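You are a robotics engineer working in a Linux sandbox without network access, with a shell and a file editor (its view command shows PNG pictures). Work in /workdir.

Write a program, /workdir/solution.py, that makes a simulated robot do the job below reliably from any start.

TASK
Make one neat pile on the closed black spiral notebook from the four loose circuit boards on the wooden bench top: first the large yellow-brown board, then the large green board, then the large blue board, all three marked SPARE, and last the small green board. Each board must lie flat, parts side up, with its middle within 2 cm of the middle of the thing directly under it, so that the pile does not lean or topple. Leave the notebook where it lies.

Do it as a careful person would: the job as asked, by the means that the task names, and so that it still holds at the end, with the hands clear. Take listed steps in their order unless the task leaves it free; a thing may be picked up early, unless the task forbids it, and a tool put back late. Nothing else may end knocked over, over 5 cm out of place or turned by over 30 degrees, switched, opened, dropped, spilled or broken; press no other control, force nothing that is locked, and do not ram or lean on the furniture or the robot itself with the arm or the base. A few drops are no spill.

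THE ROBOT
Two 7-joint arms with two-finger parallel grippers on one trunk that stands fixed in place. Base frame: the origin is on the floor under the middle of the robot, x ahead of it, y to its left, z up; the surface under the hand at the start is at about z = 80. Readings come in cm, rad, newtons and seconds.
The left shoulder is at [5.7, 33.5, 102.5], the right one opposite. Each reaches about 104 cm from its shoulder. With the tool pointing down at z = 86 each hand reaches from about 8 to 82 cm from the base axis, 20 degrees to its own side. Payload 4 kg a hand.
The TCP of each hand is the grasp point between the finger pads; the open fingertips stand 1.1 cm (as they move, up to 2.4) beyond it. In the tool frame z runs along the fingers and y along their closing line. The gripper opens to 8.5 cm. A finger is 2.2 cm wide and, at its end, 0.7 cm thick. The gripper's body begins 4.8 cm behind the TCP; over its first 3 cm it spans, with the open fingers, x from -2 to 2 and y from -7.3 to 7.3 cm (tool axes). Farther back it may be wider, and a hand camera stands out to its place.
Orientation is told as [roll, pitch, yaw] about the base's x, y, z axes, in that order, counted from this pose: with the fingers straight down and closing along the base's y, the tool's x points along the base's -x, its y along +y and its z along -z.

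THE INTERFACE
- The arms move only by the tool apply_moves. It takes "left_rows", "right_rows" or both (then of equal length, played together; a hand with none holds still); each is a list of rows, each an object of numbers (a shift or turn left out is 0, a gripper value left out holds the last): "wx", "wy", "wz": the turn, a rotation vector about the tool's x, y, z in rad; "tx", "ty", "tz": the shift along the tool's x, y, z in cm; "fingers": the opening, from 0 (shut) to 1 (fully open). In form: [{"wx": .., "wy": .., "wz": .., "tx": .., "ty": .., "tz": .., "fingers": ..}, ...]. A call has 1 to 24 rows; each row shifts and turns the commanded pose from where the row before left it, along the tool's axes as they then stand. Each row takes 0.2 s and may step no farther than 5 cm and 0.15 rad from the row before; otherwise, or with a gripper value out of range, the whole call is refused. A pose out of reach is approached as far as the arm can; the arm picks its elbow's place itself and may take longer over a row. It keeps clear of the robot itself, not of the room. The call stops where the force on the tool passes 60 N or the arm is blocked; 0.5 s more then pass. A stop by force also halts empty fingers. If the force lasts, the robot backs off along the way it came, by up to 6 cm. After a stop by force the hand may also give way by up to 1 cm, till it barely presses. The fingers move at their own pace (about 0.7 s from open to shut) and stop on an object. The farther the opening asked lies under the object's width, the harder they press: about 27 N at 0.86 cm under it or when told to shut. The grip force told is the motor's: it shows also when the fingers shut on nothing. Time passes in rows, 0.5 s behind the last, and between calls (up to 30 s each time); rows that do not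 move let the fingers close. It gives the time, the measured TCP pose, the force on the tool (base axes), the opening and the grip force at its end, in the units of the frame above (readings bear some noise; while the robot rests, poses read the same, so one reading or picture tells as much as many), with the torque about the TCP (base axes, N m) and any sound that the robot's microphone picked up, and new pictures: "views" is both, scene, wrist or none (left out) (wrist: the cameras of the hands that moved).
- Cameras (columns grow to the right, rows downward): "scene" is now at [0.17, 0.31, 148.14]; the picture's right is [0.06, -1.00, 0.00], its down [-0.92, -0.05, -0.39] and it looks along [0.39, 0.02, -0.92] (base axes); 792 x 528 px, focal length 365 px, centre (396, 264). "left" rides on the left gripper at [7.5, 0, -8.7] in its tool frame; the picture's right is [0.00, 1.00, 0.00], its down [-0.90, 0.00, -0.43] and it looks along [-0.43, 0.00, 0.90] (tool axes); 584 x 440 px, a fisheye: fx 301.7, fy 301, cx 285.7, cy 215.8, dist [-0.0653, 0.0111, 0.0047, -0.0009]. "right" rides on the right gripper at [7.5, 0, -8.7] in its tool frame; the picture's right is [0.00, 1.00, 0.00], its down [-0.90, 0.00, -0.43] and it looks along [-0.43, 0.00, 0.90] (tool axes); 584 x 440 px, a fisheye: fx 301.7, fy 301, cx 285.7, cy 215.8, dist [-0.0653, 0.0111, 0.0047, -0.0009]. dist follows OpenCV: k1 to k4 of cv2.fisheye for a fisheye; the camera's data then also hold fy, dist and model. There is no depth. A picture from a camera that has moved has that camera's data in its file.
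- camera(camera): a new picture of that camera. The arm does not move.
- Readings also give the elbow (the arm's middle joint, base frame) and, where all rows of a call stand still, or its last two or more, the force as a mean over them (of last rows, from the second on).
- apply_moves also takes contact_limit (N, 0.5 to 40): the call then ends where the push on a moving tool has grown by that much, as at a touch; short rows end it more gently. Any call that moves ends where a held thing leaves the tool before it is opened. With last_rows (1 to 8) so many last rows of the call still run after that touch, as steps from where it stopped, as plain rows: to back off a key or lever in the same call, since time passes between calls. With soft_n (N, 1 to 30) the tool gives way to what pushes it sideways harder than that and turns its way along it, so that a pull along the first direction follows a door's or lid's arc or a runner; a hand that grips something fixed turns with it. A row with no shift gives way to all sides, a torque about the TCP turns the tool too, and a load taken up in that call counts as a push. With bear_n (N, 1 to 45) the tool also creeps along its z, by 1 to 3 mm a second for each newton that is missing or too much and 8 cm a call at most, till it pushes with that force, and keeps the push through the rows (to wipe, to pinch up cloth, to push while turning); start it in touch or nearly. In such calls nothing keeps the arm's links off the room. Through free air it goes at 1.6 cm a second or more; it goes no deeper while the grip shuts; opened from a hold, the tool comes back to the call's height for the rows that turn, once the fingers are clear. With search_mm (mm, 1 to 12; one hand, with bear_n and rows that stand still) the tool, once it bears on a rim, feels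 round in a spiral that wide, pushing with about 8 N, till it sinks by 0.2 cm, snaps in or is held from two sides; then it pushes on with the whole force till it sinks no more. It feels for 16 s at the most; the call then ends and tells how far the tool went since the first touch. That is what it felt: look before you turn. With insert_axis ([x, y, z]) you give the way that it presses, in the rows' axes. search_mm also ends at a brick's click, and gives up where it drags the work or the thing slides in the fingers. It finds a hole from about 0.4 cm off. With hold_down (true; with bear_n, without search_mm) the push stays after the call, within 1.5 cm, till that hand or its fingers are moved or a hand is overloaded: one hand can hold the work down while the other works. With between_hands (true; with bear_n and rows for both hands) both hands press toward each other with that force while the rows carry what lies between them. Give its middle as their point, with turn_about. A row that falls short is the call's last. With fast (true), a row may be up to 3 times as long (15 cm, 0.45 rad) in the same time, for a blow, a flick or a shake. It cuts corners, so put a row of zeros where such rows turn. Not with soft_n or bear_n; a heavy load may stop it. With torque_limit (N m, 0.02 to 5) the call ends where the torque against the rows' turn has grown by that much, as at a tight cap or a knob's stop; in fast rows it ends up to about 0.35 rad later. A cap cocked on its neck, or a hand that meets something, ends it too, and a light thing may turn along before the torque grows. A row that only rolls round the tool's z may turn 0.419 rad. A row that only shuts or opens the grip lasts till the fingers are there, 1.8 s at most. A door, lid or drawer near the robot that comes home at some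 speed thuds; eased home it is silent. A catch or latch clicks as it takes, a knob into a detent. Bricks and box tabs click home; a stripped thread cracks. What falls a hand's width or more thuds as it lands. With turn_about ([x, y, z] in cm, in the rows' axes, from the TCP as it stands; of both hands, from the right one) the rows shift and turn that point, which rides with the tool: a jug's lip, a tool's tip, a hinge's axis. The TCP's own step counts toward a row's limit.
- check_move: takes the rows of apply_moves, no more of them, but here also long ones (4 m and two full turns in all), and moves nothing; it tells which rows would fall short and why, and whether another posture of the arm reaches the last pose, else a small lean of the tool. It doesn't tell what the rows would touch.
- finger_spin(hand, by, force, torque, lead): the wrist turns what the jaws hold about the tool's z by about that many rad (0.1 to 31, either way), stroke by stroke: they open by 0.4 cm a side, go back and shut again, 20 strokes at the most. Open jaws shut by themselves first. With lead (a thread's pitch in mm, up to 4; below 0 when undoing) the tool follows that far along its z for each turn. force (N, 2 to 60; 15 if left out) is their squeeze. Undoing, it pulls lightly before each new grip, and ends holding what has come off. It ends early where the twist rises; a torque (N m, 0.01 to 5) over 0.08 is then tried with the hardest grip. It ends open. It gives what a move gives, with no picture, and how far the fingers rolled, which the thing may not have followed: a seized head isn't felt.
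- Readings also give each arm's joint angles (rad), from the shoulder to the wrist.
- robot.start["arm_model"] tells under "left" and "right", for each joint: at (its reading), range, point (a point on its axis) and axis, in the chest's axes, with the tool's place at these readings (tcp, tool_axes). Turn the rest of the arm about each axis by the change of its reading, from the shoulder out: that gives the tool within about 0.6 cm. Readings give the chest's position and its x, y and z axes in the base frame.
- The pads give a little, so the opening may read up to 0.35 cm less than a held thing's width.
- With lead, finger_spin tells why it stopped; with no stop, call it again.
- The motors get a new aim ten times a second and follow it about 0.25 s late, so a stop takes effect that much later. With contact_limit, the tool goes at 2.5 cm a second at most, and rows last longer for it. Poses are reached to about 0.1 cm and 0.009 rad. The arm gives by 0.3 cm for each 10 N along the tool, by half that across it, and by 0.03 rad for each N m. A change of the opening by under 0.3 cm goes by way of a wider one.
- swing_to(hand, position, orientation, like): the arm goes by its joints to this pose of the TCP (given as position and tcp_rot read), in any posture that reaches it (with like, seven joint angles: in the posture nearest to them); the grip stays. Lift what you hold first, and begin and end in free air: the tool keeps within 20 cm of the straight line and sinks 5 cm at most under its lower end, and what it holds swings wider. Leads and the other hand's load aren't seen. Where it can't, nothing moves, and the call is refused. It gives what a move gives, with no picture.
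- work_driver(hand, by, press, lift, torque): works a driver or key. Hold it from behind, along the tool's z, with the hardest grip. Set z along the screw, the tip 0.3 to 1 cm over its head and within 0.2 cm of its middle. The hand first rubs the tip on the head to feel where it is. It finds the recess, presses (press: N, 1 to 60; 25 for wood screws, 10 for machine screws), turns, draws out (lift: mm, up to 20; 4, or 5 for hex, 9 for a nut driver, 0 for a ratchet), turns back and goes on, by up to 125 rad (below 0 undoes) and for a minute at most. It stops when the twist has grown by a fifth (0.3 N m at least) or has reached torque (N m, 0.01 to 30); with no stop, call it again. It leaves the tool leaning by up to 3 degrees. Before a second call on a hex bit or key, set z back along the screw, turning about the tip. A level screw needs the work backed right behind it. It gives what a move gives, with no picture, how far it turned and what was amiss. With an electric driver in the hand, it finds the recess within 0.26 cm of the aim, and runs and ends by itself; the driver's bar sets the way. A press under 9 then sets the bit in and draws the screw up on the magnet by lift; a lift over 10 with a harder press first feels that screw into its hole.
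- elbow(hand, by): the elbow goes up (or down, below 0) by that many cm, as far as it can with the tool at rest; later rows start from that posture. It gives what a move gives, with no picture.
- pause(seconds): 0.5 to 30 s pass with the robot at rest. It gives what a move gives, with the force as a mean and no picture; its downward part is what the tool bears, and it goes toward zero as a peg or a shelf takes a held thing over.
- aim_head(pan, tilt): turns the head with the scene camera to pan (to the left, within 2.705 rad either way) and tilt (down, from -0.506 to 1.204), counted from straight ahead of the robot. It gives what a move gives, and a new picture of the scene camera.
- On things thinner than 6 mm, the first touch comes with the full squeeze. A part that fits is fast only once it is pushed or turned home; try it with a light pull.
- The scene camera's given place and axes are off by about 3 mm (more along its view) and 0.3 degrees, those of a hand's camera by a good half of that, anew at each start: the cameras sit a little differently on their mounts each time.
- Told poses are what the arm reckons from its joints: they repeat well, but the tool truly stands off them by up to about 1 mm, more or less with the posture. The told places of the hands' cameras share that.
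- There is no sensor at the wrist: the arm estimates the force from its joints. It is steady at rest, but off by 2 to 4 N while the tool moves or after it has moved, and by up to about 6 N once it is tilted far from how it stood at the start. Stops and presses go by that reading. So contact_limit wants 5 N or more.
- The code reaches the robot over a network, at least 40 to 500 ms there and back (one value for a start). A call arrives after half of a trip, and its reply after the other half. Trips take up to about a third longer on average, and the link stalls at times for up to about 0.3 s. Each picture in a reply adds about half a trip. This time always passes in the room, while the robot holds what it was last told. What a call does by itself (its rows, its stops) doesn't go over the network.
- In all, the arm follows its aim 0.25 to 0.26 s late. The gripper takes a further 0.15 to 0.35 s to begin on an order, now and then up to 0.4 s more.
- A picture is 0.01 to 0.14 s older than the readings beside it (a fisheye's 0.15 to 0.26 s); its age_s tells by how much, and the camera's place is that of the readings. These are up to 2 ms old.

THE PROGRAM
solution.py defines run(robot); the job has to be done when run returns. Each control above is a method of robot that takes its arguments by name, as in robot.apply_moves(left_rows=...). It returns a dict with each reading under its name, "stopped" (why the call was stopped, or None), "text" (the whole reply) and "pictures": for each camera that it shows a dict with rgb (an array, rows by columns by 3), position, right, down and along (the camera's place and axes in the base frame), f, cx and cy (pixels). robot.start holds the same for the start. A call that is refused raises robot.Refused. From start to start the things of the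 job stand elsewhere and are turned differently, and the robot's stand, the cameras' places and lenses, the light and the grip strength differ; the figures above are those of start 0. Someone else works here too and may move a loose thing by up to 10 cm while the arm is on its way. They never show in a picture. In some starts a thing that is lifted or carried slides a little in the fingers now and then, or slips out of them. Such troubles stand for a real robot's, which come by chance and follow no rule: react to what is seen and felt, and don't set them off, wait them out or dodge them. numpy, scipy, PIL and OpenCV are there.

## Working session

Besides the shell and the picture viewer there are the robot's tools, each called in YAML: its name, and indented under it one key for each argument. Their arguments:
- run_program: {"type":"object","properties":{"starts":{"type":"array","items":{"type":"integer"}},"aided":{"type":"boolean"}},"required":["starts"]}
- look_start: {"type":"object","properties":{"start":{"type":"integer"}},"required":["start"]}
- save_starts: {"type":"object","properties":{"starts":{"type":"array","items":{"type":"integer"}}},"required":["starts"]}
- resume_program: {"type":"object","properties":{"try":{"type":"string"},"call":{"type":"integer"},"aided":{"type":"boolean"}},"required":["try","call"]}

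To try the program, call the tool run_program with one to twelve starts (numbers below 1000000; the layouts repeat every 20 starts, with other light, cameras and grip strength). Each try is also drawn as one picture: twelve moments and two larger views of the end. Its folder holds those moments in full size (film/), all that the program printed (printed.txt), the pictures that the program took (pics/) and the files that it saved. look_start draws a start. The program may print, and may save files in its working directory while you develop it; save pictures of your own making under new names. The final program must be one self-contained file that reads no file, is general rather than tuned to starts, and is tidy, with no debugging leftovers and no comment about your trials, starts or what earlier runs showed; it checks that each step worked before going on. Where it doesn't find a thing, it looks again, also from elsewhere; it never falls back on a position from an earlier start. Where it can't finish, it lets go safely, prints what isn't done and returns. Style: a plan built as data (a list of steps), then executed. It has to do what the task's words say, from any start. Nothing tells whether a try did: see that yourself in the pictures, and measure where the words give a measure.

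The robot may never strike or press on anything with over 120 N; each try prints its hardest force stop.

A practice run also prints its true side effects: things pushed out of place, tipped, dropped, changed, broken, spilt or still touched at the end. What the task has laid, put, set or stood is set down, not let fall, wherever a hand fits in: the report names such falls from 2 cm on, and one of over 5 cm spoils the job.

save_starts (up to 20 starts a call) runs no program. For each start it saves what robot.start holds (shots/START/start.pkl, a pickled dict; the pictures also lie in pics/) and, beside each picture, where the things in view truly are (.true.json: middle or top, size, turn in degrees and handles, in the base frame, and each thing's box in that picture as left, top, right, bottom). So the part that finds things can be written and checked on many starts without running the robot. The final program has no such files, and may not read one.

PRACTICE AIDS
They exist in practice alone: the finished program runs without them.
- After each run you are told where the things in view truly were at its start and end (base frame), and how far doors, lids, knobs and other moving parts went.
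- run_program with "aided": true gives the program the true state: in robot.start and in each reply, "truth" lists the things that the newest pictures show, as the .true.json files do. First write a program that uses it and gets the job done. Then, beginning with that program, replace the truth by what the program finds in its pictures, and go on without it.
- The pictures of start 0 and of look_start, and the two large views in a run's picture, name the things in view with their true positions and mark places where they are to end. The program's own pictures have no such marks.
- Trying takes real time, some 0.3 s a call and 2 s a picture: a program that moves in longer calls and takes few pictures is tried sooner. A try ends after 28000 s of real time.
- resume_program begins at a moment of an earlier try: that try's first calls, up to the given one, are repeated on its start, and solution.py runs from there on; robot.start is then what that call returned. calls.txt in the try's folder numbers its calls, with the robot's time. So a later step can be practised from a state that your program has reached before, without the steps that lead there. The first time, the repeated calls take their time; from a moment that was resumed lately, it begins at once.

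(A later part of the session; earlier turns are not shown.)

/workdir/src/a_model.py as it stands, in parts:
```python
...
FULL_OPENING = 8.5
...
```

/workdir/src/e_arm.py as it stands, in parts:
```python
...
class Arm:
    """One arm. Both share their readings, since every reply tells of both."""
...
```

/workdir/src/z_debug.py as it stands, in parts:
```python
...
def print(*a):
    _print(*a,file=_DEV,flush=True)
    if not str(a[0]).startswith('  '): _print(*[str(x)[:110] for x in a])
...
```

```bash
cd /workdir; grep -h "check_base/stack" runs/009_*/dev.txt runs/01[01]_*/dev.txt | sed -E 's/.*(check_base\/stack) +//' | awk '{print $1,"o",$5,"p",$7, $0}' | sed -E 's/ [a-z]+ +seen.*err/ err/' | sort -k1,1 -k5,5nr | awk '{c[$1]++; if(c[$1]<=6) print}'; echo; cut -c1-160 runs/011_start18/dev.txt | sed -n 14,60p
```

```text
blue o 0.95 p 0.80 err -0.21 -0.02 -0.08 yaw  0.2 tilt 1.0/1
blue o 0.95 p 0.78 err -0.04  0.06  0.25 yaw  0.4 tilt 0.7/1
blue o 0.95 p 0.76 err -0.12 -0.33  0.09 yaw  0.5 tilt 0.9/1
blue o 0.97 p 0.76 err -0.01 -0.06  0.24 yaw  0.3 tilt 0.9/1
blue o 0.94 p 0.75 err  0.09 -0.02  0.28 yaw -0.5 tilt 0.5/1
blue o 0.97 p 0.75 err  0.25  0.13  0.16 yaw -0.1 tilt 0.8/1
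green o 0.82 p 0.29 err  0.23 -0.19  0.38 yaw  0.4 tilt 1.3/1
green o 0.82 p 0.27 err  0.05 -0.04  0.34 yaw -0.9 tilt 5.3/1
green o 0.84 p 0.27 err  0.26  0.26  0.02 yaw -0.7 tilt 4.8/1
green o 0.85 p 0.26 err  0.12  0.29  0.26 yaw  0.1 tilt 2.7/1
green o 0.83 p 0.24 err -0.16  0.29  0.35 yaw  0.5 tilt 5.1/1
green o 0.83 p 0.23 err  0.16  0.19  0.43 yaw -0.1 tilt 1.0/1
yello o 0.73 p 0.32 err -0.17 -0.41  0.77 yaw -0.1 tilt 6.4/2
yello o 0.74 p 0.32 err -0.12 -0.32  0.79 yaw  0.6 tilt 8.6/2
yello o 0.58 p 0.29 err  0.06  0.28 -0.24 yaw -0.5 tilt 1.4/0
yello o 0.81 p 0.29 err -0.03 -0.38 -0.00 yaw -0.3 tilt 1.6/2
yello o 0.64 p 0.28 err  0.28 -0.27  0.70 yaw  1.6 tilt 7.3/2
yello o 0.95 p 0.28 err -0.08  0.05  0.20 yaw -0.4 tilt 1.6/2

  hold large yello handle at -0.02 -0.09 0.02 tilt 0.4 yaw 179.7 w 1.19
  v10 c30 t56 spot/inspect   yello  seen 1.00 o 1.00 p 0.96 @ 42.2   5.9 81.71   36 t0.1 err  0.14  0.17  0.41 yaw -0.5 tilt 0.1/0
  v10 c30 t56 spot/check_base noteb  seen 0.73 o 0.90 p 0.72 @ 42.2   5.8 80.00   36 t0.0 err  0.32 -0.03  0.03 yaw 179.3 tilt 0.0/0
  rest right True [-0.82, 0.524, -1.251, 1.414, 0.496, 1.552, 2.742] None
  v11 c34 t71 spot/inspect   yello  seen 1.00 o 1.00 p 0.97 @ 41.9   5.6 81.32   37 t0.1 err -0.21 -0.06  0.02 yaw -0.1 tilt 0.1/0
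  v12 c36 t73 spot/inspect   green  seen 1.00 o 0.99 p 0.95 @ 43.9  29.4 79.88    0 t0.5 err -0.25  0.04 -0.16 yaw  0.1 tilt 0.5/0
  v13 c38 t75 spot/reach_for green  seen 0.72 o 0.98 p 0.91 @ 44.0  29.5 79.95    0 t0.3 err -0.24  0.08 -0.09 yaw  0.1 tilt 0.3/0
  v14 c43 t81 pick_up/transfer green  seen 0.66 o 0.97 p 0.91 @ 44.0  29.5 79.95    0 t0.2 err -0.25  0.07 -0.09 yaw  0.2 tilt 0.2/0
Setback: the large green board has left the jaws
  rest left True [-0.829, 0.524, -1.257, 1.415, 0.492, 1.548, 2.745] None
  v18 c54 t94 spot/inspect   yello  seen 1.00 o 1.00 p 1.00 @ 41.9   5.7 81.32   37 t0.1 err -0.20 -0.01  0.02 yaw -0.1 tilt 0.1/0
  v19 c56 t96 spot/inspect   green  seen 1.00 o 0.99 p 0.98 @ 44.0  29.5 79.89    1 t0.6 err -0.22  0.01 -0.15 yaw  0.2 tilt 0.6/0
  v20 c58 t98 spot/reach_for green  seen 0.72 o 0.98 p 0.90 @ 44.0  29.5 79.96    1 t0.2 err -0.24  0.03 -0.08 yaw  0.2 tilt 0.2/0
  v21 c63 t105 pick_up/transfer green  seen 0.64 o 0.96 p 0.91 @ 44.0  29.5 79.94    1 t0.2 err -0.22  0.01 -0.10 yaw  0.2 tilt 0.2/0
  v22 c66 t108 in_hand/_inh   green  seen 0.61 o 0.96 p 0.89 @ 43.9  29.6 82.89    1 t0.3 err -0.29 -0.00 -0.05 yaw  0.2 tilt 0.3/0
  hold large green handle at -0.03 0.06 -0.20 tilt 0.6 yaw 0.1 w 0.93
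Setback: the large green board has left the jaws
  rest left True [-0.831, 0.536, -1.278, 1.414, 0.508, 1.56, 2.73] None
  v26 c76 t120 spot/inspect   yello  seen 1.00 o 1.00 p 1.00 @ 41.9   5.7 81.35   37 t0.1 err -0.23 -0.03  0.05 yaw -0.2 tilt 0.1/0
  v27 c78 t122 spot/inspect   green  seen 1.00 o 1.00 p 0.98 @ 42.0  22.8 80.60    2 t7.9 err -0.23  0.05 -0.15 yaw -0.2 tilt 7.9/7
  v28 c80 t124 spot/reach_for green  seen 0.72 o 0.98 p 0.91 @ 42.0  22.9 80.65    2 t7.7 err -0.24  0.07 -0.10 yaw -0.2 tilt 7.7/7
  v29 c85 t131 pick_up/transfer green  seen 0.65 o 0.95 p 0.90 @ 42.0  22.8 80.66    2 t7.6 err -0.23  0.06 -0.09 yaw -0.1 tilt 7.6/7
  v30 c88 t134 in_hand/_inh   green  seen 0.61 o 0.94 p 0.84 @ 42.0  22.9 83.61    2 t7.3 err -0.22  0.05 -0.04 yaw  0.2 tilt 7.3/7
  hold large green handle at 0.05 0.06 -0.19 tilt 0.1 yaw 0.3 w 0.93
  v31 c90 t137 in_hand/_inh   green  seen 0.61 o 0.94 p 0.87 @ 41.4   4.6 84.80   37 t1.0 err -0.26 -0.10  0.06 yaw -0.2 tilt 1.0/1
  hold large green handle at 0.05 0.10 -0.13 tilt 0.9 yaw 0.3 w 0.93
  v32 c93 t142 in_hand/_inh   green  seen 0.61 o 0.98 p 0.87 @ 41.5   4.5 83.08   37 t1.2 err -0.23 -0.05  0.04 yaw -0.1 tilt 1.2/2
  hold large green handle at 0.04 0.11 -0.09 tilt 0.6 yaw 0.5 w 0.93
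  v33 c98 t147 spot/inspect   green  seen 1.00 o 1.00 p 1.00 @ 41.5   4.5 83.01   37 t2.9 err -0.20 -0.07 -0.03 yaw -0.3 tilt 2.9/2
  v33 c98 t147 check_base/stack yello  seen 1.00 o 0.83 p 0.21 @ 41.6   4.6 83.36   36 t2.2 err -0.10  0.01  0.36 yaw -0.8 tilt 2.2/2
  v34 c100 t148 spot/inspect   green  seen 1.00 o 0.99 p 1.00 @ 41.5   4.5 82.97   37 t3.1 err -0.20 -0.07 -0.07 yaw -0.3 tilt 3.1/2
  v35 c102 t152 spot/inspect   blue   seen 1.00 o 0.98 p 0.90 @ 46.8  51.3 79.88    0 t0.2 err -0.29  0.04 -0.15 yaw  0.1 tilt 0.2/0
  v36 c104 t154 spot/reach_for blue   seen 0.72 o 0.94 p 0.90 @ 46.8  51.4 79.95    0 t0.3 err -0.27  0.09 -0.08 yaw  0.1 tilt 0.3/0
  v37 c109 t160 pick_up/transfer blue   seen 0.64 o 0.89 p 0.90 @ 46.8  51.4 79.94    0 t0.2 err -0.26  0.08 -0.08 yaw  0.2 tilt 0.2/0
  v38 c112 t163 in_hand/_inh   blue   seen 0.64 o 0.89 p 0.87 @ 46.9  51.5 82.77    0 t0.3 err -0.25  0.07 -0.06 yaw  0.2 tilt 0.3/0
  hold large blue  handle at 0.05 0.06 -0.21 tilt 0.4 yaw 0.1 w 1.88
  v39 c114 t167 in_hand/_inh   blue   seen 0.64 o 0.91 p 0.87 @ 41.8  22.9 82.79    0 t0.1 err -0.21  0.11 -0.04 yaw  0.4 tilt 0.1/1
  hold large blue  handle at 0.02 0.10 -0.23 tilt 0.5 yaw 0.2 w 1.88
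  v40 c116 t170 in_hand/_inh   blue   seen 0.62 o 0.91 p 0.87 @ 41.8   3.9 86.34   37 t1.0 err -0.26 -0.07  0.02 yaw -0.3 tilt 1.0/1
  hold large blue  handle at 0.06 0.14 -0.12 tilt 0.5 yaw 0.2 w 1.88
  v41 c119 t175 in_hand/_inh   blue   seen 0.65 o 0.91 p 0.85 @ 41.8   3.8 84.76   37 t0.1 err -0.30 -0.00  0.03 yaw  0.2 tilt 0.1/1
  hold large blue  handle at 0.03 0.18 -0.12 tilt 0.6 yaw 0.3 w 1.88
  v42 c124 t180 spot/inspect   blue   seen 1.00 o 1.00 p 0.90 @ 41.9   3.8 84.71   37 t0.6 err -0.23 -0.01 -0.01 yaw  0.1 tilt 0.6/1
  v42 c124 t180 check_base/stack green  seen 1.00 o 0.83 p 0.24 @ 41.9   4.0 85.10   37 t5.1 err -0.16  0.29  0.35 yaw  0.5 tilt 5.1/1
  rest left True [-0.815, 0.511, -1.23, 1.415, 0.483, 1.545, 2.754] None
  v43 c128 t189 spot/inspect   blue   seen 1.00 o 0.94 p 0.89 @ 42.0   3.9 85.10   37 t0.5 err -0.05  0.08  0.38 yaw -0.1 tilt 0.5/1
  v44 c130 t192 spot/inspect   small  seen 1.00 o 0.98 p 0.77 @ 53.3 -42.6 80.21   -0 t0.2 err -0.07  0.03  0.19 yaw -0.1 tilt 0.2/0
```

```bash
cd /workdir && cat > src/y_inject.py <<'EOF'


# ======================= DEV ONLY: deliberate releases on the way over the pile, to test recovery
import os as _os, sys as _sys2, zlib as _z
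_INJ={'plan':None}
_play=Arm.play
def _iplay(self,rows,**o):
    f=_sys2._getframe(2)
    if f.f_code.co_name=='carry' and 'high' in f.f_locals:
        job=f.f_locals['self']; name=job.held.name
        for k,(which,frac) in enumerate(_INJ['plan']):
            if which in name:
                del _INJ['plan'][k]
                # rows that shift sideways
                side=[i for i,r in enumerate(rows) if np.hypot(r.get('tx',0),r.get('ty',0))>1.0]
                n=int(round(side[0]+frac*len(side))) if side and frac<=1 else len(rows)-3
                _play(self,rows[:max(n,1)])
                _play(self,[{'fingers':(job.held.handle[2]+0.9)/FULL_OPENING}])
                _play(self,[{'tz':0.0}]*2)
                _play(self,[{'fingers':0.0}])
                print('INJECT',name,frac,'row',n,'of',len(rows),'opening %.2f'%self.opening)
                return 'injected drop'
    return _play(self,rows,**o)
Arm.play=_iplay
_run0=run
def run(robot):
    rng=np.random.default_rng(_z.crc32(robot.start['pictures']['scene']['rgb'].tobytes()))
    names=['large green','large blue','small','yellow']
    _INJ['plan']=[(names[i],float(rng.choice([0,.2,.35,.5,.65,.8,1.0,1.5]))) for i in rng.choice(4,2,replace=False,p=[.3,.3,.3,.1])]
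    _run0(robot)
EOF
cat > build.sh <<'EOF'
#!/bin/bash
cd /workdir
cat src/a_model.py src/b_plan.py src/c_geometry.py src/d_vision.py src/e_arm.py src/f_job.py > final.py
case "$1" in
 final) cp final.py solution.py;;
 inject) cat final.py src/y_inject.py src/z_debug.py > solution.py;;
 *) cat final.py src/z_debug.py > solution.py;;
esac
python3 -c "import ast;ast.parse(open('solution.py').read())"
EOF
./build.sh inject && cp final.py final_v1.py && echo ok
```

```text
ok
```

run_program:
  starts: [0,1,2,3,6,7]
  aided: true

```text
start 0: the program ran to its end; ended at 250 s after 165 calls; force stops 0; side effects: none; picture: runs/012_start0/film.png
truly, at the start (base frame, cm): spare circuit board middle [41.6, -25.8, 80.9], turned 90.0 degrees; notebook middle [47.0, 1.3, 80.6], turned 24.0 degrees; spare circuit board middle [46.0, 23.3, 80.9], turned 90.0 degrees; spare circuit board middle [40.7, 49.0, 80.9], turned 90.0 degrees; scrap circuit board middle [39.2, -44.3, 80.8], turned 90.0 degrees; long screwdriver middle [67.8, -10.4, 83.2], turned 91.0 degrees; wall mount rail middle [66.8, 19.0, 82.8], turned 92.0 degrees; spares drawer middle [46.7, -12.7, 66.3], slid to 0.0 (shut 0.0, open 28.0); aa battery middle [48.5, 63.0, 80.7], turned 100.0 degrees; tool drawer middle [46.6, 49.7, 66.3], slid to -0.0 (shut 0.0, open 28.0)
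truly, at the end (base frame, cm): spare circuit board middle [47.3, 1.4, 82.2], turned 23.0 degrees; notebook middle [47.0, 1.3, 80.6], turned 24.0 degrees; spare circuit board middle [46.4, 2.0, 83.9], turned 23.0 degrees; spare circuit board middle [45.6, 1.7, 85.6], turned 23.0 degrees; scrap circuit board middle [45.0, 2.1, 87.2], turned 113.0 degrees; long screwdriver middle [67.8, -10.4, 83.2], turned 91.0 degrees; wall mount rail middle [66.8, 19.0, 82.8], turned 92.0 degrees; aa battery middle [48.5, 63.0, 80.7], turned 100.0 degrees; mains lead plug middle [38.4, 65.1, 84.2], turned 90.0 degrees; screw dish middle [63.5, -59.6, 81.0], turned 90.0 degrees; tool drawer middle [46.6, 49.7, 66.3], slid to -0.0 (shut 0.0, open 28.0); aa battery middle [66.0, 66.5, 80.7], turned 165.0 degrees
truly, parts that move: spares drawer slides from 0 (shut) to 280 (open) mm: 0 at the start, 0 to 0 on the way, 0 at the end; tool drawer slides from 0 (shut) to 280 (open) mm: -0 at the start, -0 to -0 on the way, -0 at the end; test socket switch turns from -12 (shut) to 12 (open) degrees: -12 at the start, -12 to -12 on the way, -12 at the end
INJECT large yellow-brown board 1.0 row 8 of 18 opening 0.00
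Setback: injected drop
INJECT large green board 0.65 row 5 of 17 opening 0.00
Setback: injected drop
The four boards are piled on the notebook.
END 0.32 t0 z82.2 | 1.08 t2 z83.9 | 0.85 t1 z85.6 | 0.72 t1 z87.2

start 1: the program ran to its end; ended at 364 s after 216 calls; force stops 0; side effects: none; picture: runs/012_start1/film.png
truly, at the start (base frame, cm): spare circuit board middle [46.0, -24.0, 80.9], turned 90.0 degrees; notebook middle [46.1, -2.7, 80.6], turned -125.0 degrees; spare circuit board middle [44.9, 20.9, 80.9], turned 90.0 degrees; spare circuit board middle [42.3, 38.0, 80.9], turned 90.0 degrees; scrap circuit board middle [38.3, -45.2, 80.8], turned 90.0 degrees; wall mount rail middle [66.8, 19.0, 82.8], turned 92.0 degrees; long screwdriver middle [67.8, -10.4, 83.2], turned 91.0 degrees; aa battery middle [48.5, 63.0, 80.7], turned 100.0 degrees; spares drawer middle [46.7, -12.7, 66.3], slid to 0.0 (shut 0.0, open 28.0); tool drawer middle [46.7, 49.7, 66.3], slid to -0.0 (shut 0.0, open 28.0); clear fuse middle [55.0, 65.5, 80.3], turned 115.0 degrees; mains lead plug middle [38.4, 65.1, 84.2], turned 90.0 degrees; aa battery middle [66.0, 66.5, 80.7], turned 165.0 degrees; plastic bag middle [83.9, 54.9, 80.4]
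truly, at the end (base frame, cm): spare circuit board middle [45.7, -3.2, 82.2], turned 55.0 degrees; notebook middle [46.1, -2.7, 80.6], turned -125.0 degrees; spare circuit board middle [44.6, -3.2, 83.9], turned 55.0 degrees; spare circuit board middle [44.1, -3.7, 85.6], turned 56.0 degrees; scrap circuit board middle [43.2, -3.8, 87.2], turned -34.0 degrees; wall mount rail middle [66.8, 19.0, 82.8], turned 92.0 degrees; long screwdriver middle [67.8, -10.4, 83.2], turned 91.0 degrees; aa battery middle [48.5, 63.0, 80.7], turned 100.0 degrees; mains lead plug middle [38.4, 65.1, 84.2], turned 90.0 degrees; screw dish middle [63.5, -59.6, 81.0], turned 90.0 degrees; clear fuse middle [55.0, 65.5, 80.3], turned 115.0 degrees; tool drawer middle [46.7, 49.7, 66.3], slid to -0.0 (shut 0.0, open 28.0); aa battery middle [66.0, 66.5, 80.7], turned 165.0 degrees
truly, parts that move: spares drawer slides from 0 (shut) to 280 (open) mm: 0 at the start, 0 to 0 on the way, 0 at the end; tool drawer slides from 0 (shut) to 280 (open) mm: -0 at the start, -0 to -0 on the way, -0 at the end; test socket switch turns from -12 (shut) to 12 (open) degrees: -12 at the start, -12 to -12 on the way, -12 at the end
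Setback: the large green board has left the jaws
INJECT large blue board 0.8 row 7 of 14 opening 0.00
Setback: injected drop
INJECT small green board 0.35 row 4 of 14 opening 0.00
Setback: injected drop
Setback: the small green board is not between the fingers
Setback: the small green board is not between the fingers
The four boards are piled on the notebook.
END 0.64 t0 z82.2 | 1.10 t2 z83.9 | 0.71 t1 z85.6 | 0.91 t1 z87.2

start 2: the program ran to its end; ended at 355 s after 228 calls; force stops 0; side effects: none; picture: runs/012_start2/film.png
truly, at the start (base frame, cm): spare circuit board middle [42.9, -30.8, 80.9], turned 90.0 degrees; notebook middle [46.8, 1.9, 80.6], turned -23.0 degrees; spare circuit board middle [48.7, 25.2, 80.9], turned 90.0 degrees; spare circuit board middle [49.3, 62.7, 80.9], turned 90.0 degrees; scrap circuit board middle [41.0, -42.2, 80.8], turned 90.0 degrees; wall mount rail middle [66.8, 29.0, 82.8], turned 92.0 degrees; long screwdriver middle [67.8, -0.4, 83.2], turned 91.0 degrees; spares drawer middle [46.7, -2.7, 66.3], slid to 0.0 (shut 0.0, open 28.0)
truly, at the end (base frame, cm): spare circuit board middle [46.9, 1.8, 82.2], turned 157.0 degrees; notebook middle [46.8, 1.9, 80.6], turned -23.0 degrees; spare circuit board middle [47.0, 1.0, 83.9], turned 156.0 degrees; spare circuit board middle [47.6, 0.9, 85.6], turned 156.0 degrees; scrap circuit board middle [47.8, 0.1, 87.1], turned 65.0 degrees; wall mount rail middle [66.8, 29.0, 82.8], turned 92.0 degrees; screw dish middle [63.5, -49.6, 81.0], turned 90.0 degrees; long screwdriver middle [67.8, -0.4, 83.2], turned 91.0 degrees; repair slip middle [79.0, -48.5, 80.1], its own corners [[81.1, -54.6, 80.0], [85.4, -48.4, 80.0], [76.8, -42.4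, 80.0], [72.6, -48.6, 80.0]], 100% lying open; mount bolt middle [84.5, -32.5, 82.4], turned 70.0 degrees
truly, parts that move: spares drawer slides from 0 (shut) to 280 (open) mm: 0 at the start, 0 to 0 on the way, 0 at the end; tool drawer slides from 0 (shut) to 280 (open) mm: -0 at the start, -0 to -0 on the way, -0 at the end; test socket switch turns from -12 (shut) to 12 (open) degrees: -12 at the start, -12 to -12 on the way, -12 at the end
INJECT large blue board 0.65 row 7 of 19 opening 0.00
Setback: injected drop
Setback: stopped in row 8 (left hand): the held thing left the tool; the commanded pose is now the measured on
Setback: stopped in row 14 (right hand): the held thing left the tool; the commanded pose is now the measured 
INJECT small green board 0.5 row 4 of 12 opening 0.00
Setback: injected drop
The four boards are piled on the notebook.
END 0.14 t0 z82.2 | 0.81 t2 z83.9 | 0.61 t1 z85.6 | 0.82 t1 z87.1

start 3: the program ran to its end; ended at 539 s after 255 calls; force stops 4, the hardest at 60 N; side effects: none; picture: runs/012_start3/film.png
truly, at the start (base frame, cm): spare circuit board middle [46.6, -22.4, 80.9], turned 90.0 degrees; notebook middle [44.4, 1.8, 80.6], turned -149.0 degrees; spare circuit board middle [39.0, 23.0, 80.9], turned 90.0 degrees; spare circuit board middle [58.8, 55.6, 80.9], turned 90.0 degrees; scrap circuit board middle [43.1, -32.2, 80.8], turned 90.0 degrees; long screwdriver middle [67.8, -5.4, 83.2], turned 91.0 degrees; wall mount rail middle [66.8, 24.0, 82.8], turned 92.0 degrees; spares drawer middle [46.7, -7.7, 66.3], slid to 0.0 (shut 0.0, open 28.0); aa battery middle [48.5, 68.0, 80.7], turned 100.0 degrees; tool drawer middle [46.6, 54.7, 66.3], slid to -0.0 (shut 0.0, open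 28.0); mains lead plug middle [38.4, 70.1, 84.2], turned 90.0 degrees; clear fuse middle [55.0, 70.5, 80.3], turned 115.0 degrees; mount bolt middle [84.5, -37.5, 82.4], turned 70.0 degrees
truly, at the end (base frame, cm): spare circuit board middle [44.2, 1.7, 82.2], turned 31.0 degrees; notebook middle [44.4, 1.8, 80.6], turned -149.0 degrees; spare circuit board middle [43.2, 2.2, 83.9], turned 31.0 degrees; spare circuit board middle [42.5, 1.9, 85.6], turned 31.0 degrees; scrap circuit board middle [41.8, 2.3, 87.2], turned 121.0 degrees; wall mount rail middle [66.8, 24.0, 82.8], turned 92.0 degrees; screw dish middle [63.5, -54.6, 81.0], turned 90.0 degrees; long screwdriver middle [67.8, -5.4, 83.2], turned 91.0 degrees; aa battery middle [48.5, 68.0, 80.7], turned 100.0 degrees; mains lead plug middle [38.4, 70.1, 84.2], turned 90.0 degrees; mount bolt middle [84.5, -37.5, 82.4], turned 70.0 degrees; clear fuse middle [55.0, 70.5, 80.3], turned 115.0 degrees
truly, parts that move: spares drawer slides from 0 (shut) to 280 (open) mm: 0 at the start, 0 to 0 on the way, 0 at the end; tool drawer slides from 0 (shut) to 280 (open) mm: -0 at the start, -0 to -0 on the way, -0 at the end; test socket switch turns from -12 (shut) to 12 (open) degrees: -12 at the start, -12 to -12 on the way, -12 at the end
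INJECT large green board 0.5 row 4 of 16 opening 0.00
Setback: injected drop
INJECT small green board 0.35 row 5 of 14 opening 0.00
Setback: injected drop
Setback: stopped in row 6 (right hand): the force on the tool passed its limit at 60 N (the readings are from 
Setback: the right hand fell short of its aim
Setback: the right hand fell short of its aim
Setback: stopped in row 7 (right hand): the force on the tool passed its limit at 60 N (the readings are from 
Setback: stopped in row 7 (right hand): the force on the tool passed its limit at 60 N (the readings are from 
Setback: stopped in row 7 (right hand): the force on the tool passed its limit at 60 N (the readings are from 
Setback: the right hand fell short of its aim
The four boards are piled on the notebook.
END 0.22 t0 z82.2 | 1.12 t2 z83.9 | 0.76 t1 z85.6 | 0.81 t1 z87.2

start 6: the program ran to its end; ended at 241 s after 172 calls; force stops 0; side effects: none; picture: runs/012_start6/film.png
truly, at the start (base frame, cm): spare circuit board middle [45.5, -43.9, 80.9], turned 90.0 degrees; notebook middle [46.8, -4.2, 80.6], turned 5.0 degrees; spare circuit board middle [52.8, 22.7, 80.9], turned 90.0 degrees; spare circuit board middle [44.9, 35.4, 80.9], turned 90.0 degrees; scrap circuit board middle [50.8, -32.4, 80.8], turned 90.0 degrees; wall mount rail middle [71.8, 24.0, 82.8], turned 92.0 degrees; long screwdriver middle [72.8, -5.4, 83.2], turned 91.0 degrees
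truly, at the end (base frame, cm): spare circuit board middle [46.9, -4.1, 82.2], turned 4.0 degrees; notebook middle [46.8, -4.2, 80.6], turned 5.0 degrees; spare circuit board middle [46.2, -3.3, 83.9], turned 4.0 degrees; spare circuit board middle [45.6, -3.2, 85.6], turned 4.0 degrees; scrap circuit board middle [45.1, -2.5, 87.2], turned 94.0 degrees; wall mount rail middle [71.8, 24.0, 82.8], turned 92.0 degrees; screw dish middle [68.5, -54.6, 81.0], turned 90.0 degrees; long screwdriver middle [72.8, -5.4, 83.2], turned 91.0 degrees; mains lead plug middle [43.4, 70.1, 84.2], turned 90.0 degrees; aa battery middle [53.5, 68.0, 80.7], turned 100.0 degrees
truly, parts that move: spares drawer slides from 0 (shut) to 280 (open) mm: 0 at the start, 0 to 0 on the way, 0 at the end; tool drawer slides from 0 (shut) to 280 (open) mm: -0 at the start, -0 to -0 on the way, -0 at the end
INJECT large yellow-brown board 0.0 row 1 of 20 opening 0.00
Setback: injected drop
INJECT small green board 0.0 row 2 of 9 opening 0.00
Setback: injected drop
The four boards are piled on the notebook.
END 0.14 t0 z82.2 | 1.06 t2 z83.9 | 0.61 t1 z85.6 | 0.86 t1 z87.2

start 7: the program ran to its end; ended at 1244 s after 720 calls; force stops 0; side effects: none; picture: runs/012_start7/film.png
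truly, at the start (base frame, cm): spare circuit board middle [54.8, -26.1, 80.9], turned 90.0 degrees; notebook middle [49.4, 0.9, 80.6], turned 176.0 degrees; spare circuit board middle [43.5, 19.9, 80.9], turned 90.0 degrees; spare circuit board middle [55.4, 38.9, 80.9], turned 90.0 degrees; scrap circuit board middle [51.5, -38.1, 80.8], turned 90.0 degrees; long screwdriver middle [72.8, -0.4, 83.2], turned 91.0 degrees; wall mount rail middle [71.8, 29.0, 82.8], turned 92.0 degrees; spares drawer middle [51.7, -2.7, 66.3], slid to 0.0 (shut 0.0, open 28.0)
truly, at the end (base frame, cm): spare circuit board middle [49.1, 0.9, 82.2], turned 176.0 degrees; notebook middle [49.4, 0.9, 80.6], turned 176.0 degrees; spare circuit board middle [49.7, -0.1, 83.9], turned 176.0 degrees; spare circuit board middle [50.5, -0.3, 85.6], turned 176.0 degrees; scrap circuit board middle [50.8, -10.2, 80.9], turned -83.0 degrees; wall mount rail middle [71.8, 29.0, 82.8], turned 92.0 degrees; screw dish middle [68.5, -49.6, 81.0], turned 90.0 degrees; long screwdriver middle [72.8, -0.4, 83.2], turned 91.0 degrees
truly, parts that move: spares drawer slides from 0 (shut) to 280 (open) mm: 0 at the start, 0 to 0 on the way, 0 at the end; tool drawer slides from 0 (shut) to 280 (open) mm: -0 at the start, -0 to -0 on the way, -0 at the end; test socket switch turns from -12 (shut) to 12 (open) degrees: -12 at the start, -12 to -12 on the way, -12 at the end
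INJECT large blue board 0.65 row 6 of 20 opening 0.00
Setback: injected drop
INJECT small green board 0.35 row 4 of 9 opening 0.00
Setback: injected drop
Setback: there is no clear view of the small green board
Setback: there is no clear view of the small green board
Setback: there is no clear view of the small green board
Setback: there is no clear view of the small green board
Setback: there is no clear view of the small green board
Setback: there is no clear view of the small green board
Setback: there is no clear view of the small green board
Setback: there is no clear view of the small green board
Setback: there is no clear view of the small green board
Setback: there is no clear view of the small green board
Setback: there is no clear view of the small green board
Setback: there is no clear view of the small green board
Setback: there is no clear view of the small green board
Setback: there is no clear view of the small green board
Setback: there is no clear view of the small green board
Not done: the small green board is not set on the large blue board.
END 11.19 t178 z80.9 | 11.23 t0 z82.2 | 1.17 t2 z83.9 | 0.82 t1 z85.6
```

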